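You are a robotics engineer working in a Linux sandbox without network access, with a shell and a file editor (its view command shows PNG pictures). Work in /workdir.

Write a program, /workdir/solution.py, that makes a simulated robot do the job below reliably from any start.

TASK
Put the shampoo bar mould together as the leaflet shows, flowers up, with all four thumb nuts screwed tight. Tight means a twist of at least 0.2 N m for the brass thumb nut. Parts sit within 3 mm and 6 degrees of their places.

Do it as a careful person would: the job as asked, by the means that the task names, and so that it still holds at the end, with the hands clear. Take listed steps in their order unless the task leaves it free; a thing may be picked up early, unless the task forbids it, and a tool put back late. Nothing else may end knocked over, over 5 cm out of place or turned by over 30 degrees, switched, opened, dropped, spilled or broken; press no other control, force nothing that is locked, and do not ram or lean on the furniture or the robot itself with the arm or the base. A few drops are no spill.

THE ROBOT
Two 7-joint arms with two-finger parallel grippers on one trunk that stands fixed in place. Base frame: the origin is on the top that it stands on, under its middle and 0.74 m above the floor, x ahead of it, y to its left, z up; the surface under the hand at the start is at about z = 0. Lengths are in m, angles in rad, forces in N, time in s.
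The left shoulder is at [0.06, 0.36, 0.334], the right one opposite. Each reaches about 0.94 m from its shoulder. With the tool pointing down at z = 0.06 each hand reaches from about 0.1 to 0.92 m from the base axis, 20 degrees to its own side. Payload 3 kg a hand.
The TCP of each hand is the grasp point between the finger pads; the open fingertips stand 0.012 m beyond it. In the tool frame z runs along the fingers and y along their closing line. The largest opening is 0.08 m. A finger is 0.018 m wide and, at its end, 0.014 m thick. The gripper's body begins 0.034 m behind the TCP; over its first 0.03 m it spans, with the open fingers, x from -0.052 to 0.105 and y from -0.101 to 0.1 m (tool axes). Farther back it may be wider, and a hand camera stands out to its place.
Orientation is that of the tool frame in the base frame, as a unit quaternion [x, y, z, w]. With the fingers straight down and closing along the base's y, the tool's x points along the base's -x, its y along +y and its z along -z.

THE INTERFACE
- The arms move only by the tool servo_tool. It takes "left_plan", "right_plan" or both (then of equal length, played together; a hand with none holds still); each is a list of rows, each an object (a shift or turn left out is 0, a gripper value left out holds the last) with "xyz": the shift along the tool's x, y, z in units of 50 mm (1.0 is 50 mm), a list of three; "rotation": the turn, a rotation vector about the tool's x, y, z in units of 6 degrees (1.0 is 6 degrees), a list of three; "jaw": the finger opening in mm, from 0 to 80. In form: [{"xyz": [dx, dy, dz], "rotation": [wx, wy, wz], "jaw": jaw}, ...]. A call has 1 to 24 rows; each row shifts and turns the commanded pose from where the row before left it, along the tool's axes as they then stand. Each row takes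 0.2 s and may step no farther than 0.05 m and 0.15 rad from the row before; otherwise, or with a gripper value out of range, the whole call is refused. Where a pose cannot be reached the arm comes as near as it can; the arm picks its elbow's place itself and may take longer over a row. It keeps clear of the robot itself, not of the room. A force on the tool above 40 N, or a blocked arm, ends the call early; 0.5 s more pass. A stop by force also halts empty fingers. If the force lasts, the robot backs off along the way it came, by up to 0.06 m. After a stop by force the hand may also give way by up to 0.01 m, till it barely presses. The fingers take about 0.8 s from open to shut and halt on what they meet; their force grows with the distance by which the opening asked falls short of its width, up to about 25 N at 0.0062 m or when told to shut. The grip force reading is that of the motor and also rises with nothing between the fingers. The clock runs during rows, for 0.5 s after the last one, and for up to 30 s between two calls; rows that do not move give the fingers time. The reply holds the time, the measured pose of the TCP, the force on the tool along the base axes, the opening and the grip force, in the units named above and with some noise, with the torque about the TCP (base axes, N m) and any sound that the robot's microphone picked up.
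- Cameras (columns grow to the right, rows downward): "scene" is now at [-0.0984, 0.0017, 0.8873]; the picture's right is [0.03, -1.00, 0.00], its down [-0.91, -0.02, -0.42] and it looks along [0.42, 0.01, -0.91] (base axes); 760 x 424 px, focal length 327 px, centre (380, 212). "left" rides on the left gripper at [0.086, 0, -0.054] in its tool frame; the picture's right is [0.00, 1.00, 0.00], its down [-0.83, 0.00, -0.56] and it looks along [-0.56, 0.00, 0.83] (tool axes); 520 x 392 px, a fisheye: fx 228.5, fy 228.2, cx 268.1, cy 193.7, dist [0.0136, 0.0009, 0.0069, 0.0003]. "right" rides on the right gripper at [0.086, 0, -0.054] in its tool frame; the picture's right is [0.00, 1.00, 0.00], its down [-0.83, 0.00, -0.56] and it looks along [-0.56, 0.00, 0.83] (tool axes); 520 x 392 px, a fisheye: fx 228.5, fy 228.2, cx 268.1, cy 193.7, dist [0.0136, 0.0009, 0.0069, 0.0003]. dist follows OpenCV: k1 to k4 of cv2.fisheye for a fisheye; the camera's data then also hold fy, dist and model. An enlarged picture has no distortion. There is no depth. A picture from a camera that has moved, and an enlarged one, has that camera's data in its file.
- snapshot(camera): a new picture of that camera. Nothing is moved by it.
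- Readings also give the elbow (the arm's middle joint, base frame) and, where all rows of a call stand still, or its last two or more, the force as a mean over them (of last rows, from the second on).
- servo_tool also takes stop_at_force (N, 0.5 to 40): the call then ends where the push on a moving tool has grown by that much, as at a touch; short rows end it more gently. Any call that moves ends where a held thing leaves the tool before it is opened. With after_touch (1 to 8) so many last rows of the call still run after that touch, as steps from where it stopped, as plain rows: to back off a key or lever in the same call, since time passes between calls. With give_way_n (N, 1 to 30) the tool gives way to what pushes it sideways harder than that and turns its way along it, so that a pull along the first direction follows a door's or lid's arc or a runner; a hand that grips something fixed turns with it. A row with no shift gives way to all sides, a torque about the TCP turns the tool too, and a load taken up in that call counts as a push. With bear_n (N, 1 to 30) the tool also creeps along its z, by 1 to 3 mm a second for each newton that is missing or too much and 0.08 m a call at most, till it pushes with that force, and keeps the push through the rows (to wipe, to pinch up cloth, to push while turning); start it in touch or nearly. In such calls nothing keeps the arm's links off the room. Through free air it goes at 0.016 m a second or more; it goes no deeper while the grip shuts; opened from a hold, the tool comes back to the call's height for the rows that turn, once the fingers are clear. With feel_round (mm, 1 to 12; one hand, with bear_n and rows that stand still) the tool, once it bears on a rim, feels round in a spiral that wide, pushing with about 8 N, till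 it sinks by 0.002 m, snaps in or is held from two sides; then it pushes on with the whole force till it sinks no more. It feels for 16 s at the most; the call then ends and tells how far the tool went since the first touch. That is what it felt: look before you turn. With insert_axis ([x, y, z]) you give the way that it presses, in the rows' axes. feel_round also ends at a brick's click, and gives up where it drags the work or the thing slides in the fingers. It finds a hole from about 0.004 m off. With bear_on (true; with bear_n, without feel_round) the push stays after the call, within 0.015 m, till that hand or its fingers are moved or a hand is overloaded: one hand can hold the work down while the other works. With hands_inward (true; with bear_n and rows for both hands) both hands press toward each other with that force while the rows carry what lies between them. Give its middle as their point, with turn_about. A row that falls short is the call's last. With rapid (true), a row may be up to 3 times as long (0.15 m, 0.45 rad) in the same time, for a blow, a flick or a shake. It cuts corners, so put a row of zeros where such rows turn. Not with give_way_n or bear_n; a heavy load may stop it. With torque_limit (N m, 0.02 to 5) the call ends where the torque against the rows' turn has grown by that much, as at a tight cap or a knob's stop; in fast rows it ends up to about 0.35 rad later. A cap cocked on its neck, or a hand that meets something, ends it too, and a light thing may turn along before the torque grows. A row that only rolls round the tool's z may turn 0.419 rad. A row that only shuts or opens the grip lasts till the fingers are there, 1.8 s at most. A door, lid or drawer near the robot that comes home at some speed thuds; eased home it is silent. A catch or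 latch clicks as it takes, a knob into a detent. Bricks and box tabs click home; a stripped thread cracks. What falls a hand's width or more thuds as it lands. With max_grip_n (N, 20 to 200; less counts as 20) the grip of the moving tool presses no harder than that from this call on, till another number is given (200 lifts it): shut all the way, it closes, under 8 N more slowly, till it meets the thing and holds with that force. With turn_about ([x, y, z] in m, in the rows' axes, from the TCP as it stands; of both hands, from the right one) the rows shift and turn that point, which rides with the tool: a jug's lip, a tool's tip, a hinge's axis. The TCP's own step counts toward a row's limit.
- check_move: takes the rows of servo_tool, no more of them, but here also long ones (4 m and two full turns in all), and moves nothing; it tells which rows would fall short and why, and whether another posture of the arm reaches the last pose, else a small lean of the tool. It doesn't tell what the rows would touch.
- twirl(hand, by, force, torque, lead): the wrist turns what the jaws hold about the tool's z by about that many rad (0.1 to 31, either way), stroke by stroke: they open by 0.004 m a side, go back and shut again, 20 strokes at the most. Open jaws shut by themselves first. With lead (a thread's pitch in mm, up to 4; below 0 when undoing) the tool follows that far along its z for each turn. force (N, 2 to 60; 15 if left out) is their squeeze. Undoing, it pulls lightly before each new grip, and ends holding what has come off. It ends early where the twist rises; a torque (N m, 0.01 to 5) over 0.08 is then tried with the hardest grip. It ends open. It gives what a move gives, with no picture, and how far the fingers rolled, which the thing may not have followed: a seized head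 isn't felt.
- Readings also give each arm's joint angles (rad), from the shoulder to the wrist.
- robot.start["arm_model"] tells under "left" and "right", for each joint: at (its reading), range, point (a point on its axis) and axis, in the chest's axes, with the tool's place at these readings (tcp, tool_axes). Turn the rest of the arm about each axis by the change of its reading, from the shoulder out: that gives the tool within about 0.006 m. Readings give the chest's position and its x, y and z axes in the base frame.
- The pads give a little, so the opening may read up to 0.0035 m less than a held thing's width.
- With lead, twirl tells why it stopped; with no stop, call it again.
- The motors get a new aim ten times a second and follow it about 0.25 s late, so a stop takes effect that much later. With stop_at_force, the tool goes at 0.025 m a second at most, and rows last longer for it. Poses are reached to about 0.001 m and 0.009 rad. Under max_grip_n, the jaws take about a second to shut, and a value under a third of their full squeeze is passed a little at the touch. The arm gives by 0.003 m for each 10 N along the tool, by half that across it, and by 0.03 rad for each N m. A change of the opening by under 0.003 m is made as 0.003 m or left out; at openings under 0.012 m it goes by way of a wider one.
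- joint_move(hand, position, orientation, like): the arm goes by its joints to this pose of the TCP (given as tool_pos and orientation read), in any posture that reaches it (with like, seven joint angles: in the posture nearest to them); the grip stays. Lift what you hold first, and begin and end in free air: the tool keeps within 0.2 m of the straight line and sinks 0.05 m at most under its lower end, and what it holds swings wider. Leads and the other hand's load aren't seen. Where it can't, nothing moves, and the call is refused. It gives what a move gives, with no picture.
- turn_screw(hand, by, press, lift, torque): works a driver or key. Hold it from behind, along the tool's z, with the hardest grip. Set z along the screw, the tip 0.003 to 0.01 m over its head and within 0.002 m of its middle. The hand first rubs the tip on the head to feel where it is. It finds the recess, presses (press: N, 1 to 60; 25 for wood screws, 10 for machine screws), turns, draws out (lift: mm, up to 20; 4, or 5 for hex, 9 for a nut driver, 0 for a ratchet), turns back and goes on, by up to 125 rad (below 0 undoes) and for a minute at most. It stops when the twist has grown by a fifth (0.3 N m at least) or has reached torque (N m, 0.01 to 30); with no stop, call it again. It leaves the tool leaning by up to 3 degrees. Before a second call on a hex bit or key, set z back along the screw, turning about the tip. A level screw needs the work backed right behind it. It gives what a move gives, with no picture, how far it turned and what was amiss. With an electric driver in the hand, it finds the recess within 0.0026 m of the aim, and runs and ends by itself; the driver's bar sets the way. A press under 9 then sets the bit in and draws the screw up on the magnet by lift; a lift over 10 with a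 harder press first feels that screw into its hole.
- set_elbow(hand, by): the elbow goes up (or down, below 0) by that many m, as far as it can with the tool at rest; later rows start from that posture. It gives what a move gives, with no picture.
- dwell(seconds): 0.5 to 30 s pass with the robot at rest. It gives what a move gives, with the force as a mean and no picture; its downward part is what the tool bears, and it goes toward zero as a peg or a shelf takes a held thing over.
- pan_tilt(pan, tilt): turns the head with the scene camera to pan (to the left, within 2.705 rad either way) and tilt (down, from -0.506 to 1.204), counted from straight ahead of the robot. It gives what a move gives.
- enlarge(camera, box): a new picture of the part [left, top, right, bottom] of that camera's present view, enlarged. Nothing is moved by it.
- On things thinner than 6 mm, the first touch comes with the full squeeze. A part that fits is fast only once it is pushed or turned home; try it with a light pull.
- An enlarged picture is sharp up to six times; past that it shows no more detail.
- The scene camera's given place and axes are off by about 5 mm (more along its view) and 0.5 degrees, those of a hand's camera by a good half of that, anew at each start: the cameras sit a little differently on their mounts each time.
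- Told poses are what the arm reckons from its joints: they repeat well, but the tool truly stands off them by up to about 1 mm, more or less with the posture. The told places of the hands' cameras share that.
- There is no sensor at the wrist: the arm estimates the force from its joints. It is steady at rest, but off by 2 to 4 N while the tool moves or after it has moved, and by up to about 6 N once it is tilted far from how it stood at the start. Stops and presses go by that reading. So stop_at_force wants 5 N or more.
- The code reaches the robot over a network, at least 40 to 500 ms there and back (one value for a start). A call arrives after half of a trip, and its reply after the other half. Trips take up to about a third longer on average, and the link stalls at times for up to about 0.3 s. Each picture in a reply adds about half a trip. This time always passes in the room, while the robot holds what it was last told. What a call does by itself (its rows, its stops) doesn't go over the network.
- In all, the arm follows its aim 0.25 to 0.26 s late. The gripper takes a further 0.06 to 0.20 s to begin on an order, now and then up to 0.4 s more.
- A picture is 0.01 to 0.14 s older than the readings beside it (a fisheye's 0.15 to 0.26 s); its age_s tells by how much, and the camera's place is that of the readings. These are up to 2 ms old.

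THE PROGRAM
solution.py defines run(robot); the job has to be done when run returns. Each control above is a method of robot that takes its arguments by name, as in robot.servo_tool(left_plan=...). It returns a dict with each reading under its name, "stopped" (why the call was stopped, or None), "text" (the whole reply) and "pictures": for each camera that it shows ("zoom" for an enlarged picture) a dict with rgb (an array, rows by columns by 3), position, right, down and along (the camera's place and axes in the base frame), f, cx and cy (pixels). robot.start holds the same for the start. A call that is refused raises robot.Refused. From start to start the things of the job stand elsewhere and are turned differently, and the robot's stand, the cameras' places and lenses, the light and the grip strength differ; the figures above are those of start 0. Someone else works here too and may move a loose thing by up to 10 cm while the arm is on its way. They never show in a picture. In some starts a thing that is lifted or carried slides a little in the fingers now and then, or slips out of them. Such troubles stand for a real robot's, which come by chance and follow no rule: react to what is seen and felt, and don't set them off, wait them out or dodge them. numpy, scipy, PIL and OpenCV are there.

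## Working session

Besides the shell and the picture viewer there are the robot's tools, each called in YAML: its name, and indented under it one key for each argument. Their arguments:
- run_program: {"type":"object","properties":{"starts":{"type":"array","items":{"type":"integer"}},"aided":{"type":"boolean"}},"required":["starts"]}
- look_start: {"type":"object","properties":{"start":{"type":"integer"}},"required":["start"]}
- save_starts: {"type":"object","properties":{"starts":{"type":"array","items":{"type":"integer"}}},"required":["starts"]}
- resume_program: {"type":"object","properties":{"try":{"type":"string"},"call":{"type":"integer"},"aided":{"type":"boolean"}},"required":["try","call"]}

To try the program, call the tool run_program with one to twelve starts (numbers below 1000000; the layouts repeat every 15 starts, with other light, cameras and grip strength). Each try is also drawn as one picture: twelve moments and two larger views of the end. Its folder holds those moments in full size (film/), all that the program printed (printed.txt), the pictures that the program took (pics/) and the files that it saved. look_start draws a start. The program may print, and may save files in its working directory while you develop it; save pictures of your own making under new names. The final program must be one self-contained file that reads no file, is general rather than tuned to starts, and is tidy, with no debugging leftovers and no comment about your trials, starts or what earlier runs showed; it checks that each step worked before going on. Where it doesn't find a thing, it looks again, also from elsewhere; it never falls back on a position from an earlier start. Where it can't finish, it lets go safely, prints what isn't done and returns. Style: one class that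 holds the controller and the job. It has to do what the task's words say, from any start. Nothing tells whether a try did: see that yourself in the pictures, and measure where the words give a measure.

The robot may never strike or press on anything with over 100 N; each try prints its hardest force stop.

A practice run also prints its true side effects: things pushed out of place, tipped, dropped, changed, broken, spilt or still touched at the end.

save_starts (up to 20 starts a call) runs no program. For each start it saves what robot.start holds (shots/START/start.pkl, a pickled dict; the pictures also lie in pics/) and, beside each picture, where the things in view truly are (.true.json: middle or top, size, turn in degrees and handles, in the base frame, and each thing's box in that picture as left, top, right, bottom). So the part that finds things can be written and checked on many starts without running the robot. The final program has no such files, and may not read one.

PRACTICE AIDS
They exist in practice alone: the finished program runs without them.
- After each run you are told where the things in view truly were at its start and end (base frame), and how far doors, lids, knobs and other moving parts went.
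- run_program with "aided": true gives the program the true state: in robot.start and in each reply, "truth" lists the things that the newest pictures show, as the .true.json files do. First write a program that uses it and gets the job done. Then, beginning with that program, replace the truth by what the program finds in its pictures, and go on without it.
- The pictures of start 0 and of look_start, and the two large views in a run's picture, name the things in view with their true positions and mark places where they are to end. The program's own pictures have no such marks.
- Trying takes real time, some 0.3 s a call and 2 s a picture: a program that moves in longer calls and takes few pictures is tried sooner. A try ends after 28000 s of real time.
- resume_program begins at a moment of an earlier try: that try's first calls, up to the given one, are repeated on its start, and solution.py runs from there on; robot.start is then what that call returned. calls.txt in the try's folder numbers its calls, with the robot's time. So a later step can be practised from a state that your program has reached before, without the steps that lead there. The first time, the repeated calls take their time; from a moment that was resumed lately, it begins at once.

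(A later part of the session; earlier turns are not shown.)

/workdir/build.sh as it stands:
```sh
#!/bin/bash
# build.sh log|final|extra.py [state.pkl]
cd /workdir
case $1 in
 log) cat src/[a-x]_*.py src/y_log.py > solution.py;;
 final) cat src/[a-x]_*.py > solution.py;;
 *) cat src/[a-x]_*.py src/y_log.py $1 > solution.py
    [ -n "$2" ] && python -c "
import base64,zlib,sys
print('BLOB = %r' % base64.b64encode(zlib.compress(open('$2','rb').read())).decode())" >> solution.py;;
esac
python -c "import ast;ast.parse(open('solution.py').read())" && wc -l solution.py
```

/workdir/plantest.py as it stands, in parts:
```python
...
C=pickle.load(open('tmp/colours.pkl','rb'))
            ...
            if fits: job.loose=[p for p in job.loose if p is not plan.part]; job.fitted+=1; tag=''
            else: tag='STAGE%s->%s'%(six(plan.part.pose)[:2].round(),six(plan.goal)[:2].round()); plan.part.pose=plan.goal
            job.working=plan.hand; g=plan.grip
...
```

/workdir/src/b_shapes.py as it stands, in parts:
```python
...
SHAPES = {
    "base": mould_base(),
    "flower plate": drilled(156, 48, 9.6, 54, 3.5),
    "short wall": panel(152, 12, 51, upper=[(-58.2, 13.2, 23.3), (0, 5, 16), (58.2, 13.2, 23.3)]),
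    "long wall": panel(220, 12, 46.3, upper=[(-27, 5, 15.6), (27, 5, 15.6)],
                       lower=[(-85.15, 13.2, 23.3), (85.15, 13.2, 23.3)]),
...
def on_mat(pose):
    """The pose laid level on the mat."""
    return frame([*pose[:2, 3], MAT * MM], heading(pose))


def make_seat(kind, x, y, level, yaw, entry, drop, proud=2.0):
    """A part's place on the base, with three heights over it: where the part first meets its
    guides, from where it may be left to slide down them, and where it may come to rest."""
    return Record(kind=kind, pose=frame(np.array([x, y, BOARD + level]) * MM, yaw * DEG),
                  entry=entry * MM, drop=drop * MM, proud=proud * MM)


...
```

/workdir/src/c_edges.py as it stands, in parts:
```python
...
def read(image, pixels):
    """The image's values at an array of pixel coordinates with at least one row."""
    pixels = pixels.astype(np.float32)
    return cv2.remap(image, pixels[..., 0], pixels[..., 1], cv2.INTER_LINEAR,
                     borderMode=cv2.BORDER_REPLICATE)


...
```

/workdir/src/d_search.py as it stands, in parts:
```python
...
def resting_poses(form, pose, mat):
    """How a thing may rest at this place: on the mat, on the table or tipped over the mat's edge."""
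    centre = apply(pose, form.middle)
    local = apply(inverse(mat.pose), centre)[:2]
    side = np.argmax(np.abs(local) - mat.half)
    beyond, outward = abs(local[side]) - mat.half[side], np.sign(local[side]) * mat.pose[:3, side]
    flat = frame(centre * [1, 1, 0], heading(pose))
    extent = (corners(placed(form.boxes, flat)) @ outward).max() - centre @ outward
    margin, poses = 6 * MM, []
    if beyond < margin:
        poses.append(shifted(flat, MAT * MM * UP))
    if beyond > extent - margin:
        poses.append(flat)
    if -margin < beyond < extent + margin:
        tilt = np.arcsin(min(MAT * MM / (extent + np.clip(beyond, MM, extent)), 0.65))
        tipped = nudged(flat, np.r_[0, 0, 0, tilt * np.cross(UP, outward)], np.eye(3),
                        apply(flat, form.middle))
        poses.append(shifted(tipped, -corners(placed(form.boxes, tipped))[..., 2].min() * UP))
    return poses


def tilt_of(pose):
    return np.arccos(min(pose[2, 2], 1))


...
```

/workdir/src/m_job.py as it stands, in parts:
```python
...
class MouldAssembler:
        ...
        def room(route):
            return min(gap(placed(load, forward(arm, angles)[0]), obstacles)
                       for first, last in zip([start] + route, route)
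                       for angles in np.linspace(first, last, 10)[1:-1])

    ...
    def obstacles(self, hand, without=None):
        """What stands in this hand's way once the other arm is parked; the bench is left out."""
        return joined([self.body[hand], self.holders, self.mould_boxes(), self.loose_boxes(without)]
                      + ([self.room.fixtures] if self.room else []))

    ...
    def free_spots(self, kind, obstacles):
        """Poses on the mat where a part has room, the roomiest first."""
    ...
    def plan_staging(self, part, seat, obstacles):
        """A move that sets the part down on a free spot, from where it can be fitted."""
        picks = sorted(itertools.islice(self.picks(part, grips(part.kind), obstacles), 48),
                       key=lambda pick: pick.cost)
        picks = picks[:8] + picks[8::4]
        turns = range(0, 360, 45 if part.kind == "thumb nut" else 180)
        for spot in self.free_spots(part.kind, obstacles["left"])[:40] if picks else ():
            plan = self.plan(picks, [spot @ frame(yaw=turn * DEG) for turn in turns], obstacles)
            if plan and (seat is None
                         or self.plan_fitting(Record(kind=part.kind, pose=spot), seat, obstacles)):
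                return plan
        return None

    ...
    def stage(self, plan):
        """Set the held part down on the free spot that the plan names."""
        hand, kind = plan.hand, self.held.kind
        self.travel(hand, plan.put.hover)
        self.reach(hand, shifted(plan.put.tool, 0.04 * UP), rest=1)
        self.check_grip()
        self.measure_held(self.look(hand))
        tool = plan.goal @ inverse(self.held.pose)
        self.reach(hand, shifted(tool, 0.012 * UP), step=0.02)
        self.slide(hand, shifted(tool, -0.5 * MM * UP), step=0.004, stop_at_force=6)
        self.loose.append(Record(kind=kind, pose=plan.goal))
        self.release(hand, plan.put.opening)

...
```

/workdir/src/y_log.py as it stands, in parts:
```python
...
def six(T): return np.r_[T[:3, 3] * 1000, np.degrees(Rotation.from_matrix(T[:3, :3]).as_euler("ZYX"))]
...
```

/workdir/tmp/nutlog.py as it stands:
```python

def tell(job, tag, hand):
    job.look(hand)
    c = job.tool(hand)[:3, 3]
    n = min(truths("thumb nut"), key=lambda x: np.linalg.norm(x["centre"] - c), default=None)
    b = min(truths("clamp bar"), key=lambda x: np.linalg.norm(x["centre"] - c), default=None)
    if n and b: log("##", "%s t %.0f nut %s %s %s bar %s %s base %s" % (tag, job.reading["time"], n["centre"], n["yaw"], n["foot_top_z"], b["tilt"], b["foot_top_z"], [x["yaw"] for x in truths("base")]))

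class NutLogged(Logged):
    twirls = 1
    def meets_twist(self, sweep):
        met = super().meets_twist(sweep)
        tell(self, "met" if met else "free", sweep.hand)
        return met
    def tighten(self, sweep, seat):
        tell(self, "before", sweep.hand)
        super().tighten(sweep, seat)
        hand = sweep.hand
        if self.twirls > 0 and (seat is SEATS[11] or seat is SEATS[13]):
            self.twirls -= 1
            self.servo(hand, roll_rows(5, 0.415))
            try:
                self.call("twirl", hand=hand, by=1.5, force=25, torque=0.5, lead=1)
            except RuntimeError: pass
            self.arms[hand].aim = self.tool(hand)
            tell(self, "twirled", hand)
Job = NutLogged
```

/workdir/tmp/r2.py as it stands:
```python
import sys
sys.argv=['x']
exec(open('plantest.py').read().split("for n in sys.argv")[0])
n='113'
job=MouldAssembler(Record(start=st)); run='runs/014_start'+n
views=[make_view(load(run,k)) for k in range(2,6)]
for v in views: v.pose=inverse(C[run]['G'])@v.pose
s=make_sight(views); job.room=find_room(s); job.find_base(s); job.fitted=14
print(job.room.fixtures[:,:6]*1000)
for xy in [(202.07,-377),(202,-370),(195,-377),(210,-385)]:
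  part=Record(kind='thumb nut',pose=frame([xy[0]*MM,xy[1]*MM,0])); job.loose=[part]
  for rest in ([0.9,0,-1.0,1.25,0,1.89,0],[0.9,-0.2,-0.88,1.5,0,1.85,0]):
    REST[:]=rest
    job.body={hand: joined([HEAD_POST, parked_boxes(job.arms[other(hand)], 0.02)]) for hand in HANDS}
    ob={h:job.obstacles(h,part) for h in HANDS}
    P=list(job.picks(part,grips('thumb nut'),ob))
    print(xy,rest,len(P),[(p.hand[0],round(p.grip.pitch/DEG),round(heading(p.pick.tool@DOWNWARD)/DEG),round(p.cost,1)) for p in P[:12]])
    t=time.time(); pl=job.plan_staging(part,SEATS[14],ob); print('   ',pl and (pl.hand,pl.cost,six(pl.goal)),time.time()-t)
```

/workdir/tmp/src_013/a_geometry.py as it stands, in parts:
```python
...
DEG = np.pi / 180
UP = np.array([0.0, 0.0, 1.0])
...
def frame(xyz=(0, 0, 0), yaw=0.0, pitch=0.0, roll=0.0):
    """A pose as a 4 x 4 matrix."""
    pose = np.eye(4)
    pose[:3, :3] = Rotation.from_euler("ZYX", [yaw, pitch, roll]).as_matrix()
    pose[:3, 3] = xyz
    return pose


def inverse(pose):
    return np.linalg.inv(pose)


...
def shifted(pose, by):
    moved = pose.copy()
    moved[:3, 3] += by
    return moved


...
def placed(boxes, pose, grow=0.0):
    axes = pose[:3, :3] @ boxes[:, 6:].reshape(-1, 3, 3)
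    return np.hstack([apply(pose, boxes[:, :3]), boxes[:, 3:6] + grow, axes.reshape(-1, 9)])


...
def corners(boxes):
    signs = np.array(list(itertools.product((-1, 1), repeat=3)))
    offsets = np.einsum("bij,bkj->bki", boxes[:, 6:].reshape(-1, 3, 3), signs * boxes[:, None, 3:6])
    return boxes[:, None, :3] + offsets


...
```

```bash
cd /workdir && python - <<'E'
s=open('tmp/r2.py').read()
s=s.replace("for xy in [(202.07,-377),(202,-370),(195,-377),(210,-385)]:","print([t for t in C[run]['truth'] if 'nut' in t['name']]); print(six(job.room.mat.pose))\nfor xy in [(202,-377),(201,-377),(203,-377),(202,-380)]:")
s=s.replace("job.loose=[part]","part.pose=resting_poses(SHAPES['thumb nut'],part.pose,job.room.mat)[-1]; job.loose=[part]; print(six(part.pose))")
open('tmp/r2.py','w').write(s)
E
export PYTHONPATH=$PYTHONPATH:.; python tmp/r2.py | cut -c1-400
```

```text
[[ 608.64    8.97  129.6   212.75    1.5   151.  ]
 [ 953.24    9.42  498.95  215.    800.    500.  ]
 [ 367.47  696.28   63.98  800.    112.5    65.  ]
 [ 368.13 -712.99  501.33  800.     77.5   500.  ]
 [ 534.   -494.     25.     96.     66.     25.  ]]
[{'name': 'brass thumb nut', 'centre': [0.088, -0.1, 0.007], 'size': [0.026, 0.025, 0.014], 'yaw': 100.0, 'tilt': 0, 'foot_top_z': [0.0, 0.014]}, {'name': 'brass thumb nut', 'centre': [0.219, -0.24, 0.015], 'size': [0.026, 0.025, 0.014], 'yaw': -93.0, 'tilt': 0, 'foot_top_z': [0.008, 0.022]}, {'name': 'brass thumb nut', 'centre': [0.199, -0.377, 0.009], 'size': [0.026, 0.025, 0.014], 'yaw': -9.0, 
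[367.23   8.68   0.13  -0.01   0.12  -0.1 ]
[ 205.66 -377.      5.48    0.    -31.48   -0.01]
(202, -377) [0.9, 0, -1.0, 1.25, 0, 1.89, 0] 26 [('l', -45, 180, np.float64(13.4)), ('l', -45, -158, np.float64(12.9)), ('l', -45, 180, np.float64(14.7)), ('l', -45, -169, np.float64(14.3)), ('l', -45, -158, np.float64(14.6)), ('l', -45, -148, np.float64(17.2)), ('l', -45, -169, np.float64(15.1)), ('l', -45, -158, np.float64(14.8)), ('l', -45, -148, np.float64(14.6)), ('l', -45, 180, np.float64(16
    None 1.6326184272766113
(202, -377) [0.9, -0.2, -0.88, 1.5, 0, 1.85, 0] 26 [('l', -45, 180, np.float64(13.1)), ('l', -45, -158, np.float64(12.4)), ('l', -45, 180, np.float64(14.7)), ('l', -45, -169, np.float64(14.3)), ('l', -45, -158, np.float64(14.0)), ('l', -45, -148, np.float64(17.6)), ('l', -45, -169, np.float64(15.1)), ('l', -45, -158, np.float64(14.8)), ('l', -45, -148, np.float64(14.3)), ('l', -45, 180, np.float64
    None 1.6619994640350342
[ 204.44 -377.      5.15    0.    -29.4    -0.  ]
(201, -377) [0.9, 0, -1.0, 1.25, 0, 1.89, 0] 27 [('l', -45, 180, np.float64(13.1)), ('l', -45, -169, np.float64(12.4)), ('l', -45, -158, np.float64(12.3)), ('l', -45, 180, np.float64(14.7)), ('l', -45, -169, np.float64(14.0)), ('l', -45, -158, np.float64(13.9)), ('l', -45, -147, np.float64(15.6)), ('l', -45, -169, np.float64(14.6)), ('l', -45, -158, np.float64(14.5)), ('l', -45, -147, np.float64(1
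    None 1.7504119873046875
(201, -377) [0.9, -0.2, -0.88, 1.5, 0, 1.85, 0] 27 [('l', -45, 180, np.float64(13.2)), ('l', -45, -169, np.float64(12.4)), ('l', -45, -158, np.float64(12.1)), ('l', -45, 180, np.float64(14.8)), ('l', -45, -169, np.float64(14.0)), ('l', -45, -158, np.float64(13.6)), ('l', -45, -147, np.float64(16.6)), ('l', -45, -169, np.float64(14.3)), ('l', -45, -158, np.float64(14.5)), ('l', -45, -147, np.float6
    None 1.7347135543823242
[ 206.9  -377.      5.86    0.    -33.9    -0.01]
(203, -377) [0.9, 0, -1.0, 1.25, 0, 1.89, 0] 25 [('l', -45, 180, np.float64(13.5)), ('l', -45, -159, np.float64(12.8)), ('l', -45, 180, np.float64(15.1)), ('l', -45, -169, np.float64(14.8)), ('l', -45, -159, np.float64(14.4)), ('l', -45, 169, np.float64(15.8)), ('l', -45, -169, np.float64(15.5)), ('l', -45, -159, np.float64(15.3)), ('l', -45, -148, np.float64(15.2)), ('l', -45, 180, np.float64(16.
    None 1.68231201171875
(203, -377) [0.9, -0.2, -0.88, 1.5, 0, 1.85, 0] 24 [('l', -45, 180, np.float64(13.5)), ('l', -45, -159, np.float64(12.8)), ('l', -45, 180, np.float64(16.3)), ('l', -45, -169, np.float64(14.8)), ('l', -45, -159, np.float64(14.4)), ('l', -45, 169, np.float64(15.9)), ('l', -45, -169, np.float64(15.5)), ('l', -45, -159, np.float64(15.3)), ('l', -45, -148, np.float64(14.8)), ('l', -45, 180, np.float64(
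    None 1.5793838500976562
[ 205.66 -380.      5.48    0.    -31.48   -0.01]
(202, -380) [0.9, 0, -1.0, 1.25, 0, 1.89, 0] 26 [('l', -45, 180, np.float64(13.2)), ('l', -45, -158, np.float64(13.1)), ('l', -45, 180, np.float64(14.7)), ('l', -45, -169, np.float64(14.4)), ('l', -45, -158, np.float64(14.8)), ('l', -45, -148, np.float64(17.4)), ('l', -45, -169, np.float64(15.2)), ('l', -45, -158, np.float64(14.9)), ('l', -45, -148, np.float64(14.9)), ('l', -45, 180, np.float64(16
    None 1.6669361591339111
(202, -380) [0.9, -0.2, -0.88, 1.5, 0, 1.85, 0] 26 [('l', -45, 180, np.float64(13.2)), ('l', -45, -158, np.float64(12.5)), ('l', -45, 180, np.float64(14.7)), ('l', -45, -169, np.float64(14.4)), ('l', -45, -158, np.float64(14.1)), ('l', -45, -148, np.float64(17.4)), ('l', -45, -169, np.float64(15.2)), ('l', -45, -158, np.float64(14.9)), ('l', -45, -148, np.float64(14.5)), ('l', -45, 180, np.float64
    None 1.6185400485992432
```

```bash
cd /workdir && sed -i 's/for xy in \[(202,-377),(201,-377),(203,-377),(202,-380)\]/for xy in [(199,-377),(197,-377)]/' tmp/r2.py && sed -i 's/round(p.cost,1)) for p in P\[:12\]/round(tilt_of(p.pick.tool@DOWNWARD)\/DEG),float(round(p.cost,1))) for p in P[:40]/' tmp/r2.py; export PYTHONPATH=$PYTHONPATH:.; python tmp/r2.py | tail -12 | cut -c1-1300
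```

```text
[{'name': 'brass thumb nut', 'centre': [0.088, -0.1, 0.007], 'size': [0.026, 0.025, 0.014], 'yaw': 100.0, 'tilt': 0, 'foot_top_z': [0.0, 0.014]}, {'name': 'brass thumb nut', 'centre': [0.219, -0.24, 0.015], 'size': [0.026, 0.025, 0.014], 'yaw': -93.0, 'tilt': 0, 'foot_top_z': [0.008, 0.022]}, {'name': 'brass thumb nut', 'centre': [0.199, -0.377, 0.009], 'size': [0.026, 0.025, 0.014], 'yaw': -9.0, 'tilt': 16, 'foot_top_z': [-0.002, 0.019]}, {'name': 'brass thumb nut', 'centre': [0.249, -0.291, 0.015], 'size': [0.026, 0.025, 0.014], 'yaw': -83.0, 'tilt': 0, 'foot_top_z': [0.008, 0.022]}]
[367.23   8.68   0.13  -0.01   0.12  -0.1 ]
[ 202.07 -377.      4.6     0.    -26.     -0.  ]
(199, -377) [0.9, 0, -1.0, 1.25, 0, 1.89, 0] 44 [('l', -35, -168, 12, 12.2), ('l', -35, -155, 17, 12.2), ('l', -35, -168, 12, 13.9), ('l', -35, -155, 17, 13.7), ('l', -45, -169, 21, 12.8), ('l', -45, -158, 25, 11.6), ('l', -35, -168, 18, 14.2), ('l', -35, -155, 12, 14.2), ('l', -35, -143, 18, 14.2), ('l', -35, -168, 12, 16.3), ('l', -35, -155, 17, 15.3), ('l', -45, 180, 19, 14.0), ('l', -45, -169, 21, 14.4), ('l', -45, -158, 25, 13.1), ('l', -45, -147, 31, 14.4), ('l', -35, 180, 13, 16.7), ('l', -35, -168, 18, 15.8), ('l', -35, -155, 25, 18.7), ('l', -35, -155, 12, 15.8), ('l', -35, -143, 18, 15.8), ('l', -45, -169, 25, 13.9), ('l', -45, -147, 27, 13.5), ('l', -45, 180, 19, 15.6), ('l', -45, -169, 21, 16.0), ('l', -45, -158, 25, 14.7), ('l', -45, -147, 31, 14.6), ('l', -35, 180, 13, 18.9), ('l', -35, -168, 18, 17.3), ('l', -35, -155, 12, 17.4), ('l', -35, -143, 18, 17.3), ('l', -45, 169, 20, 16.8), ('l', -45, 180, 21, 17.3), ('l', -45, -169, 25, 15.5), ('l', -45, -169, 20, 15.8), ('l', -45, -158, 31, 17.7), ('l', -45, -158, 22, 16.3), ('l', -45, -147, 27, 15.0), ('l', -45, 169, 20, 18.4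), ('l', -45, 180, 21, 18.9), ('l', -45, -169, 25, 17.1)]
    ('left', np.float64(19.933536031284838), array([437.28, 208.68,   7.85,  -0.01,   0.12,  -0.1 ])) 1.8580665588378906
(199, -377) [0.9, -0.2, -0.88, 1.5, 0, 1.85, 0] 39 [('l', -35, -155, 17, 12.2), ('l', -35, -155, 17, 13.7), ('l', -45, -169, 21, 11.8), ('l', -45, -158, 25, 12.7), ('l', -35, -168, 18, 14.2), ('l', -35, -155, 12, 14.2), ('l', -35, -143, 18, 14.2), ('l', -35, -155, 17, 15.3), ('l', -45, 180, 19, 14.1), ('l', -45, -169, 21, 13.4), ('l', -45, -158, 25, 14.3), ('l', -45, -147, 31, 15.3), ('l', -35, -168, 18, 15.8), ('l', -35, -155, 25, 18.7), ('l', -35, -155, 12, 15.8), ('l', -35, -143, 18, 15.8), ('l', -45, -169, 25, 15.1), ('l', -45, -147, 27, 14.7), ('l', -45, 180, 19, 15.6), ('l', -45, -169, 21, 15.0), ('l', -45, -158, 25, 14.7), ('l', -45, -147, 31, 15.4), ('l', -35, -168, 18, 17.3), ('l', -35, -155, 12, 18.3), ('l', -35, -143, 18, 17.3), ('l', -45, 169, 20, 17.1), ('l', -45, 180, 21, 15.6), ('l', -45, -169, 25, 16.7), ('l', -45, -169, 20, 15.8), ('l', -45, -158, 31, 18.8), ('l', -45, -158, 22, 15.4), ('l', -45, -147, 27, 16.3), ('l', -45, 169, 20, 18.7), ('l', -45, 180, 21, 17.2), ('l', -45, -169, 25, 18.3), ('l', -45, -169, 20, 17.4), ('l', -45, -158, 31, 17.6), ('l', -45, -158, 22, 17.0), ('l', -45, -147, 27, 17.9)]
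    None 2.0621957778930664
[ 199.77 -377.      4.16    0.    -23.33   -0.  ]
(197, -377) [0.9, 0, -1.0, 1.25, 0, 1.89, 0] 50 [('l', -35, 180, 12, 12.0), ('l', -35, -167, 14, 11.7), ('l', -35, -155, 18, 11.7), ('l', -35, 180, 12, 13.5), ('l', -35, -167, 14, 13.3), ('l', -35, -155, 18, 13.3), ('l', -35, -143, 24, 14.5), ('l', -45, 180, 22, 12.0), ('l', -45, -169, 23, 12.4), ('l', -45, -157, 27, 11.2), ('l', -35, 180, 15, 13.8), ('l', -35, -167, 19, 15.3), ('l', -35, 180, 12, 15.5), ('l', -35, -167, 14, 14.9), ('l', -35, -155, 18, 14.8), ('l', -35, -143, 24, 16.4), ('l', -45, 180, 22, 13.6), ('l', -45, -169, 23, 14.0), ('l', -45, -157, 27, 12.7), ('l', -35, 180, 15, 15.4), ('l', -35, -167, 19, 15.3), ('l', -35, -167, 13, 15.6), ('l', -35, -155, 25, 18.1), ('l', -35, -155, 14, 15.4), ('l', -35, -143, 19, 15.3), ('l', -45, 180, 23, 15.0), ('l', -45, -169, 27, 15.1), ('l', -45, 180, 22, 15.1), ('l', -45, -169, 23, 15.6), ('l', -45, -157, 27, 14.3), ('l', -35, 167, 13, 17.8), ('l', -35, 180, 15, 16.9), ('l', -35, -167, 19, 16.9), ('l', -35, -167, 13, 17.1), ('l', -35, -155, 25, 17.6), ('l', -35, -155, 14, 16.9), ('l', -35, -143, 19, 16.9), ('l', -45, 180, 23, 16.6), ('l', -45, -169, 27, 15.2), ('l', -45, -169, 22, 15.4)]
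    ('left', np.float64(17.40299066195694), array([437.28, 208.68,   7.85,  -0.01,   0.12,  -0.1 ])) 1.932783603668213
(197, -377) [0.9, -0.2, -0.88, 1.5, 0, 1.85, 0] 48 [('l', -35, 180, 12, 13.6), ('l', -35, -167, 14, 11.7), ('l', -35, -155, 18, 11.7), ('l', -35, -167, 14, 13.6), ('l', -35, -155, 18, 13.3), ('l', -35, -143, 24, 14.5), ('l', -45, 180, 22, 12.2), ('l', -45, -169, 23, 11.4), ('l', -45, -157, 27, 12.6), ('l', -35, 180, 15, 15.5), ('l', -35, -167, 19, 15.3), ('l', -35, -167, 14, 16.0), ('l', -35, -155, 18, 14.8), ('l', -35, -143, 24, 16.4), ('l', -45, 180, 22, 13.8), ('l', -45, -169, 23, 13.0), ('l', -45, -157, 27, 14.1), ('l', -35, 180, 15, 18.0), ('l', -35, -167, 19, 15.3), ('l', -35, -167, 13, 15.9), ('l', -35, -155, 25, 18.1), ('l', -35, -155, 14, 15.4), ('l', -35, -143, 19, 15.3), ('l', -45, 180, 23, 13.6), ('l', -45, -169, 27, 16.5), ('l', -45, 180, 22, 15.3), ('l', -45, -169, 23, 14.5), ('l', -45, -157, 27, 15.7), ('l', -35, 167, 13, 19.5), ('l', -35, 180, 15, 20.5), ('l', -35, -167, 19, 16.9), ('l', -35, -167, 13, 18.5), ('l', -35, -155, 25, 17.6), ('l', -35, -155, 14, 16.9), ('l', -35, -143, 19, 16.9), ('l', -45, 180, 23, 15.2), ('l', -45, -169, 27, 16.5), ('l', -45, -169, 22, 15.4), ('l', -45, -157, 32, 18.6), ('l', -45, -157, 24, 15.0)]
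    ('left', np.float64(21.10281806337087), array([ 437.22, -191.32,    8.52,  -45.01,    0.01,   -0.15])) 2.1765451431274414
```

```bash
cd /workdir && cat > tmp/ed.py <<'E'
def sub(f,a,b):
    s=open(f).read(); assert s.count(a)==1,(f,a,s.count(a)); open(f,'w').write(s.replace(a,b))
M='/workdir/src/m_job.py'
E
python - <<'E'
exec(open('/workdir/tmp/ed.py').read())
sub(M,'''        """A move that sets the part down on a free spot, from where it can be fitted."""
''','''        """A move that sets the part down on a free spot, from where it can be fitted.

        A nut that lies tipped may be set down tipped, as it settles by itself.
        """
''')
sub(M,'''        turns = range(0, 360, 45 if part.kind == "thumb nut" else 180)
        for spot in self.free_spots(part.kind, obstacles["left"])[:40] if picks else ():
            plan = self.plan(picks, [spot @ frame(yaw=turn * DEG) for turn in turns], obstacles)
''','''        nut, leans = part.kind == "thumb nut", [np.eye(4)]
        if nut and part is not self.held and tilt_of(part.pose) > 8 * DEG:
            leans.append(grounded(SHAPES[part.kind], inverse(on_mat(part.pose)) @ part.pose))
        stands = [frame(yaw=turn * DEG) @ lean for lean in leans for turn in range(0, 360, 45 if nut else 180)]
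        for spot in self.free_spots(part.kind, obstacles["left"])[:40] if picks else ():
            plan = self.plan(picks, [spot @ stand for stand in stands], obstacles)
''')
sub(M,'''self.loose.append(Record(kind=kind, pose=plan.goal))''','''self.loose.append(Record(kind=kind, pose=on_mat(plan.goal)))''')
sub('/workdir/src/b_shapes.py','''def make_seat(''','''def grounded(form, pose):
    """The pose raised or lowered until the shape's lowest corner is at height 0."""
    return shifted(pose, -corners(placed(form.boxes, pose))[..., 2].min() * UP)


def make_seat(''')
sub('/workdir/src/d_search.py','''poses.append(shifted(tipped, -corners(placed(form.boxes, tipped))[..., 2].min() * UP))''','''poses.append(grounded(form, tipped))''')
E
export PYTHONPATH=$PYTHONPATH:.; sed -i 's/for xy in \[(199,-377),(197,-377)\]/for xy in [(199,-377),(197,-377),(202,-377),(203,-380)]/' tmp/r2.py;  python tmp/r2.py | grep -v "^(" | tail -12 | cut -c1-200; python plantest.py 113
```

```text
[ 202.07 -377.      4.6     0.    -26.     -0.  ]
    ('left', np.float64(15.48965925582705), array([237.29, 208.72,  12.86, -44.94, -25.99,  -0.17])) 1.9221863746643066
    ('left', np.float64(14.524356059897226), array([237.29, 208.72,  12.86, -44.94, -25.99,  -0.17])) 2.064993381500244
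[ 199.77 -377.      4.16    0.    -23.33   -0.  ]
    ('left', np.float64(17.887656070312143), array([237.29, 208.72,  12.42, -44.94, -23.32,  -0.17])) 2.0332560539245605
    ('left', np.float64(16.83511419920822), array([237.29, 208.72,  12.42, -44.94, -23.32,  -0.17])) 1.938978672027588
[ 205.66 -377.      5.48    0.    -31.48   -0.01]
    ('left', np.float64(14.735530038176602), array([317.29, 208.71,  13.58,  44.98, -31.33,   0.01])) 1.548036813735962
    ('left', np.float64(14.433540116081808), array([317.29, 208.71,  13.58,  44.98, -31.33,   0.01])) 1.51084303855896
[ 206.9  -380.      5.86    0.    -33.9    -0.01]
    ('left', np.float64(15.43024596924361), array([317.29, 208.71,  13.95,  89.91, -33.8 ,   0.13])) 1.696251630783081
    ('left', np.float64(15.525016772336794), array([317.29, 208.71,  13.95,  89.91, -33.8 ,   0.13])) 1.5525147914886475
113 missing ['thumb nut'] err 6.1 5.2s
113 ro14:5.0 l:11.4 l:2.0 l:1.7 l:1.7 l:0.4 lr-9:8.0 lo-27:2.6 lo-27:3.2 l:2.2 l:2.2 l:0.7 Tl10 l:3.1 Tl10 l:4.5 Tl10 STAGE[ 202. -377.]->[237. 209.]lp-45:13.0 STAGE[237. 209.]->[237. 209.]rp-15:4.4 STAGE[237. 209.]->[237. 209.]r:0.4 Tr10 17.3s worst 2.3
```

```bash
cd /workdir && sed -i 's/plan.part.pose=plan.goal/plan.part.pose=on_mat(plan.goal)/' plantest.py && ./build.sh tmp/nutlog.py && python -m pyflakes solution.py 2>/dev/null | head
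```

```text
1800 solution.py
```

run_program:
  starts: [135,136,138,139,141,143,144,149]
  aided: true

```text
start 135: the program ran to its end; ended at 409 s after 221 calls; force stops 0; side effects: none; picture: runs/019_start135/film.png
truly, at the start (base frame, m): mould base middle [0.307, 0.104, 0.053], turned 167.0 degrees; flower plate middle [0.428, -0.07, 0.013], turned 0.0 degrees; short wall middle [0.368, 0.372, 0.034], turned 0.0 degrees; long wall middle [0.368, 0.28, 0.031], turned 0.0 degrees; short divider middle [0.428, -0.205, 0.026], turned 0.0 degrees; clamp bar middle [0.458, 0.498, 0.014], turned -18.0 degrees; flower plate middle [0.428, -0.148, 0.013], turned 0.0 degrees; short wall middle [0.368, 0.418, 0.034], turned 0.0 degrees; long wall middle [0.368, 0.326, 0.031], turned 0.0 degrees; short divider middle [0.428, -0.252, 0.026], turned 0.0 degrees; clamp bar middle [0.308, -0.15, 0.014], turned -90.0 degrees; long divider middle [0.493, 0.11, 0.031], turned -90.0 degrees; brass thumb nut middle [0.269, -0.045, 0.015], turned -5.0 degrees; brass thumb nut middle [0.121, -0.136, 0.007], turned 20.0 degrees; brass thumb nut middle [0.24, -0.32, 0.007], turned 108.0 degrees; brass thumb nut middle [0.125, -0.241, 0.007], turned 83.0 degrees
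truly, at the end (base frame, m): mould base middle [0.307, 0.104, 0.053], turned 167.0 degrees; flower plate middle [0.301, 0.078, 0.033], turned 167.0 degrees; short wall middle [0.368, 0.372, 0.034], turned 0.0 degrees; long wall middle [0.368, 0.28, 0.031], turned 0.0 degrees; short divider middle [0.428, -0.205, 0.026], turned 0.0 degrees; clamp bar middle [0.458, 0.498, 0.014], turned -18.0 degrees; flower plate middle [0.395, 0.047, 0.038], turned -145.0 degrees; short wall middle [0.368, 0.418, 0.034], turned 0.0 degrees; long wall middle [0.368, 0.326, 0.031], turned 0.0 degrees; short divider middle [0.428, -0.252, 0.026], turned 0.0 degrees; clamp bar middle [0.308, -0.15, 0.014], turned -90.0 degrees; long divider middle [0.493, 0.11, 0.031], turned -90.0 degrees; brass thumb nut middle [0.269, -0.045, 0.015], turned -5.0 degrees; brass thumb nut middle [0.121, -0.136, 0.007], turned 20.0 degrees; brass thumb nut middle [0.24, -0.32, 0.007], turned 108.0 degrees; brass thumb nut middle [0.125, -0.241, 0.007], turned 83.0 degrees
mishap at call 64 fill flower plate : the arm was held up on its way
mishap at call 96 fill flower plate : no flower plate is found that can be taken
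mishap at call 127 fill flower plate : no flower plate is found that can be taken
mishap at call 158 fill flower plate : no flower plate is found that can be taken
mishap at call 189 fill flower plate : no flower plate is found that can be taken
mishap at call 220 fill flower plate : no flower plate is found that can be taken
Stopped, as no flower plate is found that can be taken. Not done: fit a flower plate; fit a short wall; fit a short wall; fit a long wall; fit a long wall; fit a long divider; fit a short divider; fit a short divider; fit a clamp bar; fit a clamp bar; fit a thumb nut; run down a thumb nut; fit a thumb nut; tighten a thumb nut; tighten a thumb nut; fit a thumb nut; run down a thumb nut; fit a thumb nut; tighten a thumb nut; tighten a thumb nut
fitted 1 calls 221 views 104 time 408.6

start 136: the program ran to its end; ended at 1101 s after 693 calls; force stops 0; side effects: none; picture: runs/019_start136/film.png
truly, at the start (base frame, m): mould base middle [0.284, 0.112, 0.053], turned 97.0 degrees; flower plate middle [0.428, -0.07, 0.013], turned 0.0 degrees; short wall middle [0.368, 0.372, 0.034], turned 0.0 degrees; long wall middle [0.368, 0.28, 0.031], turned 0.0 degrees; short divider middle [0.428, -0.205, 0.026], turned 0.0 degrees; clamp bar middle [0.379, 0.505, 0.014], turned 7.0 degrees; flower plate middle [0.428, -0.148, 0.013], turned 0.0 degrees; short wall middle [0.368, 0.418, 0.034], turned 0.0 degrees; long wall middle [0.368, 0.326, 0.031], turned 0.0 degrees; short divider middle [0.428, -0.252, 0.026], turned 0.0 degrees; clamp bar middle [0.308, -0.15, 0.014], turned -90.0 degrees; long divider middle [0.493, 0.11, 0.031], turned -90.0 degrees; brass thumb nut middle [0.231, -0.155, 0.015], turned -76.0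 degrees; brass thumb nut middle [0.273, -0.324, 0.007], turned -179.0 degrees; brass thumb nut middle [0.164, -0.176, 0.007], turned 29.0 degrees; mould leaflet middle [0.624, 0.11, 0.133], turned -90.0 degrees
truly, at the end (base frame, m): mould base middle [0.285, 0.112, 0.053], turned 97.0 degrees; flower plate middle [0.259, 0.108, 0.033], turned -83.0 degrees; short wall middle [0.276, 0.196, 0.049], turned 7.0 degrees; long wall middle [0.228, 0.105, 0.051], turned 97.0 degrees; short divider middle [0.283, 0.139, 0.056], turned 7.0 degrees; clamp bar middle [0.297, 0.013, 0.081], turned 7.0 degrees; flower plate middle [0.313, 0.115, 0.033], turned -83.0 degrees; short wall middle [0.296, 0.028, 0.049], turned 7.0 degrees; long wall middle [0.343, 0.119, 0.051], turned 97.0 degrees; short divider middle [0.289, 0.085, 0.056], turned 6.0 degrees; clamp bar middle [0.274, 0.211, 0.08], turned -173.0 degrees; long divider middle [0.286, 0.112, 0.051], turned -83.0 degrees; brass thumb nut middle [0.198, 0.202, 0.093], turned 124.0 degrees; brass thumb nut middle [0.349, 0.22, 0.093], turned -131.0 degrees; brass thumb nut middle [0.373, 0.021, 0.093], turned -160.0 degrees; brass thumb nut middle [0.222, 0.003, 0.094], turned 82.0 degrees
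mishap at call 71 fill flower plate : the flower plate isn't where it was
mishap at call 232 fill short divider : the short divider isn't where it was
mishap at call 288 fill short divider : the short divider doesn't sit in its place
mishap at call 352 fill clamp bar : the clamp bar doesn't stay in its place
mishap at call 375 fill clamp bar : the clamp bar doesn't stay in its place
mishap at call 392 fill clamp bar : the clamp bar doesn't stay in its place
fitted 15 calls 693 views 215 time 1100.7

start 138: the program ran to its end; ended at 1141 s after 644 calls; force stops 0; side effects: none; picture: runs/019_start138/film.png
truly, at the start (base frame, m): mould base middle [0.271, 0.143, 0.053], turned -48.0 degrees; flower plate middle [0.428, -0.07, 0.013], turned 0.0 degrees; short wall middle [0.368, 0.372, 0.034], turned 0.0 degrees; long wall middle [0.458, 0.096, 0.031], turned 96.0 degrees; short divider middle [0.428, -0.205, 0.026], turned 0.0 degrees; clamp bar middle [0.371, 0.501, 0.014], turned -3.0 degrees; flower plate middle [0.428, -0.148, 0.013], turned 0.0 degrees; short wall middle [0.368, 0.418, 0.034], turned 0.0 degrees; long wall middle [0.368, 0.326, 0.031], turned 0.0 degrees; short divider middle [0.428, -0.252, 0.026], turned 0.0 degrees; clamp bar middle [0.308, -0.15, 0.014], turned -90.0 degrees; long divider middle [0.493, 0.11, 0.031], turned -90.0 degrees; brass thumb nut middle [0.135, -0.047, 0.007], turned -92.0 degrees; brass thumb nut middle [0.214, -0.125, 0.015], turned 72.0 degrees; brass thumb nut middle [0.251, -0.285, 0.015], turned -4.0 degrees; brass thumb nut middle [0.213, -0.191, 0.015], turned -146.0 degrees
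truly, at the end (base frame, m): mould base middle [0.274, 0.142, 0.053], turned -48.0 degrees; flower plate middle [0.254, 0.124, 0.033], turned -47.0 degrees; short wall middle [0.217, 0.205, 0.049], turned -137.0 degrees; long wall middle [0.317, 0.181, 0.051], turned -47.0 degrees; short divider middle [0.293, 0.123, 0.056], turned -137.0 degrees; clamp bar middle [0.341, 0.068, 0.08], turned -137.0 degrees; flower plate middle [0.294, 0.161, 0.033], turned 133.0 degrees; short wall middle [0.332, 0.08, 0.049], turned 43.0 degrees; long wall middle [0.232, 0.103, 0.051], turned -47.0 degrees; short divider middle [0.256, 0.162, 0.056], turned 43.0 degrees; clamp bar middle [0.207, 0.216, 0.08], turned -137.0 degrees; long divider middle [0.275, 0.142, 0.051], turned -47.0 degrees; brass thumb nut middle [0.15, 0.165, 0.093], turned -49.0 degrees; brass thumb nut middle [0.263, 0.267, 0.093], turned 8.0 degrees; brass thumb nut middle [0.398, 0.12, 0.093], turned 31.0 degrees; brass thumb nut middle [0.285, 0.017, 0.093], turned 77.0 degrees
mishap at call 287 fill clamp bar : the clamp bar doesn't go in
mishap at call 373 fill thumb nut : the thumb nut isn't where it was
mishap at call 383 fill thumb nut : the thumb nut isn't where it was
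fitted 15 calls 644 views 186 time 1141.3

start 139: the program ran to its end; ended at 1131 s after 674 calls; force stops 0; side effects: none; picture: runs/019_start139/film.png
truly, at the start (base frame, m): mould base middle [0.325, 0.096, 0.053], turned 163.0 degrees; flower plate middle [0.428, -0.07, 0.013], turned 0.0 degrees; short wall middle [0.368, 0.372, 0.034], turned 0.0 degrees; long wall middle [0.368, 0.28, 0.031], turned 0.0 degrees; short divider middle [0.428, -0.205, 0.026], turned 0.0 degrees; clamp bar middle [0.329, 0.499, 0.014], turned -166.0 degrees; flower plate middle [0.473, -0.157, 0.013], turned -5.0 degrees; short wall middle [0.368, 0.418, 0.034], turned 0.0 degrees; long wall middle [0.368, 0.326, 0.031], turned 0.0 degrees; short divider middle [0.428, -0.252, 0.026], turned 0.0 degrees; clamp bar middle [0.308, -0.15, 0.014], turned -90.0 degrees; long divider middle [0.493, 0.11, 0.031], turned -90.0 degrees; brass thumb nut middle [0.071, 0.043, 0.007], turned 13.0 degrees; brass thumb nut middle [0.262, -0.105, 0.015], turned -40.0 degrees; brass thumb nut middle [0.058, -0.233, 0.007], turned 116.0 degrees; brass thumb nut middle [0.199, -0.169, 0.01], turned 154.0 degrees
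truly, at the end (base frame, m): mould base middle [0.322, 0.094, 0.053], turned 163.0 degrees; flower plate middle [0.315, 0.069, 0.033], turned -17.0 degrees; short wall middle [0.241, 0.119, 0.049], turned -107.0 degrees; long wall middle [0.305, 0.039, 0.051], turned 163.0 degrees; short divider middle [0.296, 0.102, 0.056], turned -107.0 degrees; clamp bar middle [0.418, 0.065, 0.08], turned 73.0 degrees; flower plate middle [0.33, 0.12, 0.033], turned -17.0 degrees; short wall middle [0.403, 0.07, 0.049], turned -107.0 degrees; long wall middle [0.339, 0.15, 0.051], turned -17.0 degrees; short divider middle [0.348, 0.086, 0.056], turned 73.0 degrees; clamp bar middle [0.227, 0.124, 0.08], turned -107.0 degrees; long divider middle [0.322, 0.094, 0.051], turned -17.0 degrees; brass thumb nut middle [0.44, 0.138, 0.093], turned -167.0 degrees; brass thumb nut middle [0.205, 0.05, 0.093], turned -161.0 degrees; brass thumb nut middle [0.249, 0.196, 0.093], turned -152.0 degrees; brass thumb nut middle [0.396, -0.007, 0.093], turned 54.0 degrees
mishap at call 229 fill clamp bar : the clamp bar can't be fitted as it is held
mishap at call 249 fill clamp bar : the clamp bar isn't where it was
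mishap at call 357 fill thumb nut : the hand was held up on its way
mishap at call 368 fill thumb nut : the hand was held up on its way
mishap at call 381 fill thumb nut : the hand was held up on its way
fitted 15 calls 674 views 194 time 1131.4

start 141: the program ran to its end; ended at 706 s after 489 calls; force stops 1, the hardest at 51 N; side effects: mo nut3 is still touched; picture: runs/019_start141/film.png
truly, at the start (base frame, m): mould base middle [0.29, 0.124, 0.053], turned 167.0 degrees; flower plate middle [0.428, -0.07, 0.013], turned 0.0 degrees; short wall middle [0.368, 0.372, 0.034], turned 0.0 degrees; long wall middle [0.368, 0.28, 0.031], turned 0.0 degrees; short divider middle [0.428, -0.205, 0.026], turned 0.0 degrees; clamp bar middle [0.436, 0.521, 0.01], turned 0.0 degrees; flower plate middle [0.428, -0.148, 0.013], turned 0.0 degrees; short wall middle [0.368, 0.418, 0.034], turned 0.0 degrees; long wall middle [0.368, 0.326, 0.031], turned 0.0 degrees; short divider middle [0.428, -0.252, 0.026], turned 0.0 degrees; clamp bar middle [0.308, -0.15, 0.014], turned -90.0 degrees; long divider middle [0.493, 0.11, 0.031], turned -90.0 degrees; brass thumb nut middle [0.209, -0.064, 0.015], turned -67.0 degrees; brass thumb nut middle [0.246, -0.12, 0.015], turned -90.0 degrees; brass thumb nut middle [0.154, -0.183, 0.007], turned -39.0 degrees; brass thumb nut middle [0.247, -0.323, 0.007], turned -64.0 degrees
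truly, at the end (base frame, m): mould base middle [0.526, -0.391, 0.455], turned 68.0 degrees; flower plate middle [0.533, -0.369, 0.43], turned -112.0 degrees; short wall middle [0.552, -0.335, 0.512], turned 116.0 degrees; long wall middle [0.506, -0.348, 0.421], turned -112.0 degrees; short divider middle [0.53, -0.373, 0.474], turned -64.0 degrees; clamp bar middle [0.474, -0.46, 0.396], turned -64.0 degrees; flower plate middle [0.553, -0.409, 0.461], turned 68.0 degrees; short wall middle [0.506, -0.447, 0.393], turned -64.0 degrees; long wall middle [0.547, -0.434, 0.486], turned -112.0 degrees; short divider middle [0.515, -0.409, 0.436], turned 116.0 degrees; clamp bar middle [0.527, -0.327, 0.536], turned 116.0 degrees; long divider middle [0.527, -0.391, 0.453], turned -112.0 degrees; brass thumb nut middle [0.488, -0.272, 0.5], turned -86.0 degrees; brass thumb nut middle [0.246, -0.12, 0.015], turned -90.0 degrees; brass thumb nut middle [0.154, -0.183, 0.007], turned -39.0 degrees; brass thumb nut middle [0.539, -0.386, 0.588], turned 54.0 degrees
mishap at call 199 fill long divider : the long divider doesn't go in
mishap at call 336 fill thumb nut : the thumb nut isn't where it was
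mishap at call 436 screw thumb nut : the hand was held up at a thumb nut
mishap at call 447 screw thumb nut : the hand was held up on its way
mishap at call 458 screw thumb nut : the hand was held up on its way
mishap at call 477 screw thumb nut : the hand was held up on its way
recovery failed at call 484 the base isn't seen
recovery failed at call 489 the base isn't seen
Stopped, as the base isn't seen. Not done: tighten a thumb nut; tighten a thumb nut; fit a thumb nut; run down a thumb nut; fit a thumb nut; tighten a thumb nut; tighten a thumb nut
fitted 13 calls 489 views 153 time 703.0

start 143: the program ran to its end; ended at 1154 s after 673 calls; force stops 1, the hardest at 40 N; side effects: none; picture: runs/019_start143/film.png
truly, at the start (base frame, m): mould base middle [0.333, 0.01, 0.053], turned -90.0 degrees; flower plate middle [0.428, -0.17, 0.013], turned 0.0 degrees; short wall middle [0.368, 0.272, 0.034], turned 0.0 degrees; long wall middle [0.368, 0.18, 0.031], turned 0.0 degrees; short divider middle [0.428, -0.305, 0.026], turned 0.0 degrees; clamp bar middle [0.412, 0.408, 0.014], turned -167.0 degrees; flower plate middle [0.428, -0.248, 0.013], turned 0.0 degrees; short wall middle [0.368, 0.318, 0.034], turned 0.0 degrees; long wall middle [0.368, 0.226, 0.031], turned 0.0 degrees; short divider middle [0.428, -0.352, 0.026], turned 0.0 degrees; clamp bar middle [0.308, -0.25, 0.014], turned -90.0 degrees; long divider middle [0.493, 0.01, 0.031], turned -90.0 degrees; brass thumb nut middle [0.088, -0.1, 0.007], turned 100.0 degrees; brass thumb nut middle [0.219, -0.24, 0.015], turned -93.0 degrees; brass thumb nut middle [0.199, -0.377, 0.009], turned -9.0 degrees; brass thumb nut middle [0.249, -0.291, 0.015], turned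 -83.0 degrees
truly, at the end (base frame, m): mould base middle [0.333, 0.008, 0.053], turned -90.0 degrees; flower plate middle [0.306, 0.008, 0.033], turned 90.0 degrees; short wall middle [0.332, 0.092, 0.049], turned -180.0 degrees; long wall middle [0.275, 0.006, 0.051], turned 90.0 degrees; short divider middle [0.332, 0.034, 0.056], turned -179.0 degrees; clamp bar middle [0.333, -0.092, 0.081], turned 0.0 degrees; flower plate middle [0.36, 0.008, 0.033], turned -90.0 degrees; short wall middle [0.334, -0.078, 0.049], turned 0.0 degrees; long wall middle [0.391, 0.007, 0.051], turned 90.0 degrees; short divider middle [0.333, -0.02, 0.056], turned -179.0 degrees; clamp bar middle [0.332, 0.107, 0.08], turned 0.0 degrees; long divider middle [0.333, 0.007, 0.051], turned -90.0 degrees; brass thumb nut middle [0.258, -0.093, 0.095], turned 124.0 degrees; brass thumb nut middle [0.256, 0.107, 0.093], turned -2.0 degrees; brass thumb nut middle [0.199, -0.378, 0.009], turned -10.0 degrees; brass thumb nut middle [0.408, 0.108, 0.093], turned 166.0 degrees
mishap at call 52 fill flower plate : the flower plate isn't where it was
mishap at call 343 fill thumb nut : the thumb nut isn't where it was
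mishap at call 442 fill thumb nut : the thumb nut isn't where it was
mishap at call 452 fill thumb nut : the thumb nut isn't where it was
mishap at call 508 fill thumb nut : the thumb nut isn't where it was
mishap at call 520 fill thumb nut : the thumb nut isn't where it was
mishap at call 562 fill thumb nut : the hand was held up on its way
mishap at call 601 fill thumb nut : there is no room to grip the thumb nut
mishap at call 636 fill thumb nut : there is no room to grip the thumb nut
mishap at call 673 fill thumb nut : there is no room to grip the thumb nut
QUIT too many mishaps
fitted 14 calls 673 views 206 time 1153.2

start 144: the program ran to its end; ended at 847 s after 538 calls; force stops 0; side effects: none; picture: runs/019_start144/film.png
truly, at the start (base frame, m): mould base middle [0.316, 0.115, 0.053], turned 1.0 degrees; flower plate middle [0.428, -0.07, 0.013], turned 0.0 degrees; short wall middle [0.368, 0.372, 0.034], turned 0.0 degrees; long wall middle [0.401, 0.299, 0.031], turned 179.0 degrees; short divider middle [0.428, -0.205, 0.026], turned 0.0 degrees; clamp bar middle [0.356, 0.516, 0.013], turned 51.0 degrees; flower plate middle [0.428, -0.148, 0.013], turned 0.0 degrees; short wall middle [0.368, 0.418, 0.034], turned 0.0 degrees; long wall middle [0.368, 0.326, 0.031], turned 0.0 degrees; short divider middle [0.428, -0.252, 0.026], turned 0.0 degrees; clamp bar middle [0.308, -0.15, 0.014], turned -90.0 degrees; long divider middle [0.493, 0.11, 0.031], turned -90.0 degrees; brass thumb nut middle [0.119, 0.036, 0.007], turned 65.0 degrees; brass thumb nut middle [0.063, -0.12, 0.007], turned 49.0 degrees; brass thumb nut middle [0.113, -0.209, 0.007], turned -11.0 degrees; brass thumb nut middle [0.305, -0.323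, 0.007], turned 29.0 degrees
truly, at the end (base frame, m): mould base middle [0.316, 0.115, 0.053], turned 1.0 degrees; flower plate middle [0.317, 0.088, 0.033], turned -179.0 degrees; short wall middle [0.231, 0.115, 0.049], turned -89.0 degrees; long wall middle [0.317, 0.057, 0.051], turned 1.0 degrees; short divider middle [0.289, 0.116, 0.056], turned 91.0 degrees; clamp bar middle [0.356, 0.516, 0.013], turned 51.0 degrees; flower plate middle [0.316, 0.142, 0.033], turned -179.0 degrees; short wall middle [0.401, 0.117, 0.049], turned -89.0 degrees; long wall middle [0.316, 0.174, 0.051], turned -179.0 degrees; short divider middle [0.276, 0.309, 0.026], turned -180.0 degrees; clamp bar middle [0.308, -0.15, 0.014], turned -90.0 degrees; long divider middle [0.316, 0.116, 0.051], turned 1.0 degrees; brass thumb nut middle [0.119, 0.036, 0.007], turned 65.0 degrees; brass thumb nut middle [0.063, -0.12, 0.007], turned 49.0 degrees; brass thumb nut middle [0.113, -0.209, 0.007], turned -11.0 degrees; brass thumb nut middle [0.305, -0.323, 0.007], turned 29.0 degrees
mishap at call 207 fill long divider : the hand was held up on its way
mishap at call 264 fill short divider : the short divider doesn't sit in its place
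mishap at call 313 fill short divider : the short divider doesn't go in
mishap at call 371 fill short divider : the short divider doesn't go in
mishap at call 432 fill short divider : the short divider doesn't go in
mishap at call 489 fill short divider : the short divider doesn't go in
mishap at call 528 fill short divider : the short divider doesn't go in
Stopped, as the short divider doesn't go in. Not done: fit a short divider; fit a short divider; fit a clamp bar; fit a clamp bar; fit a thumb nut; run down a thumb nut; fit a thumb nut; tighten a thumb nut; tighten a thumb nut; fit a thumb nut; run down a thumb nut; fit a thumb nut; tighten a thumb nut; tighten a thumb nut
fitted 7 calls 538 views 174 time 846.7

start 149: the program ran to its end; ended at 387 s after 210 calls; force stops 0; side effects: none; picture: runs/019_start149/film.png
truly, at the start (base frame, m): mould base middle [0.321, 0.132, 0.053], turned -162.0 degrees; flower plate middle [0.428, -0.07, 0.013], turned 0.0 degrees; short wall middle [0.368, 0.372, 0.034], turned 0.0 degrees; long wall middle [0.368, 0.28, 0.031], turned 0.0 degrees; short divider middle [0.428, -0.205, 0.026], turned 0.0 degrees; clamp bar middle [0.416, 0.516, 0.013], turned -10.0 degrees; flower plate middle [0.428, -0.148, 0.013], turned 0.0 degrees; short wall middle [0.368, 0.418, 0.034], turned 0.0 degrees; long wall middle [0.357, 0.306, 0.031], turned 180.0 degrees; short divider middle [0.428, -0.252, 0.026], turned 0.0 degrees; clamp bar middle [0.233, -0.11, 0.014], turned 177.0 degrees; long divider middle [0.493, 0.11, 0.031], turned -90.0 degrees; brass thumb nut middle [0.125, 0.001, 0.007], turned -98.0 degrees; brass thumb nut middle [0.198, -0.152, 0.009], turned 90.0 degrees; brass thumb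 nut middle [0.144, -0.198, 0.007], turned 68.0 degrees; brass thumb nut middle [0.294, -0.238, 0.015], turned -159.0 degrees
truly, at the end (base frame, m): mould base middle [0.321, 0.132, 0.053], turned -162.0 degrees; flower plate middle [0.359, 0.064, 0.033], turned -136.0 degrees; short wall middle [0.368, 0.372, 0.034], turned 0.0 degrees; long wall middle [0.368, 0.28, 0.031], turned 0.0 degrees; short divider middle [0.428, -0.205, 0.026], turned 0.0 degrees; clamp bar middle [0.416, 0.516, 0.013], turned -10.0 degrees; flower plate middle [0.329, 0.106, 0.04], turned -163.0 degrees; short wall middle [0.368, 0.418, 0.034], turned 0.0 degrees; long wall middle [0.357, 0.306, 0.031], turned 180.0 degrees; short divider middle [0.428, -0.252, 0.026], turned 0.0 degrees; clamp bar middle [0.233, -0.11, 0.014], turned 177.0 degrees; long divider middle [0.493, 0.11, 0.031], turned -90.0 degrees; brass thumb nut middle [0.125, 0.001, 0.007], turned -98.0 degrees; brass thumb nut middle [0.198, -0.152, 0.009], turned 90.0 degrees; brass thumb nut middle [0.144, -0.198, 0.007], turned 68.0 degrees; brass thumb nut middle [0.294, -0.238, 0.015], turned -159.0 degrees
mishap at call 38 fill flower plate : the arm was held up on its way
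mishap at call 83 fill flower plate : the hand was held up on its way
mishap at call 116 fill flower plate : no flower plate is found that can be taken
mishap at call 147 fill flower plate : no flower plate is found that can be taken
mishap at call 178 fill flower plate : no flower plate is found that can be taken
mishap at call 209 fill flower plate : no flower plate is found that can be taken
Stopped, as no flower plate is found that can be taken. Not done: fit a flower plate; fit a flower plate; fit a short wall; fit a short wall; fit a long wall; fit a long wall; fit a long divider; fit a short divider; fit a short divider; fit a clamp bar; fit a clamp bar; fit a thumb nut; run down a thumb nut; fit a thumb nut; tighten a thumb nut; tighten a thumb nut; fit a thumb nut; run down a thumb nut; fit a thumb nut; tighten a thumb nut; tighten a thumb nut
fitted 0 calls 210 views 99 time 387.3
```

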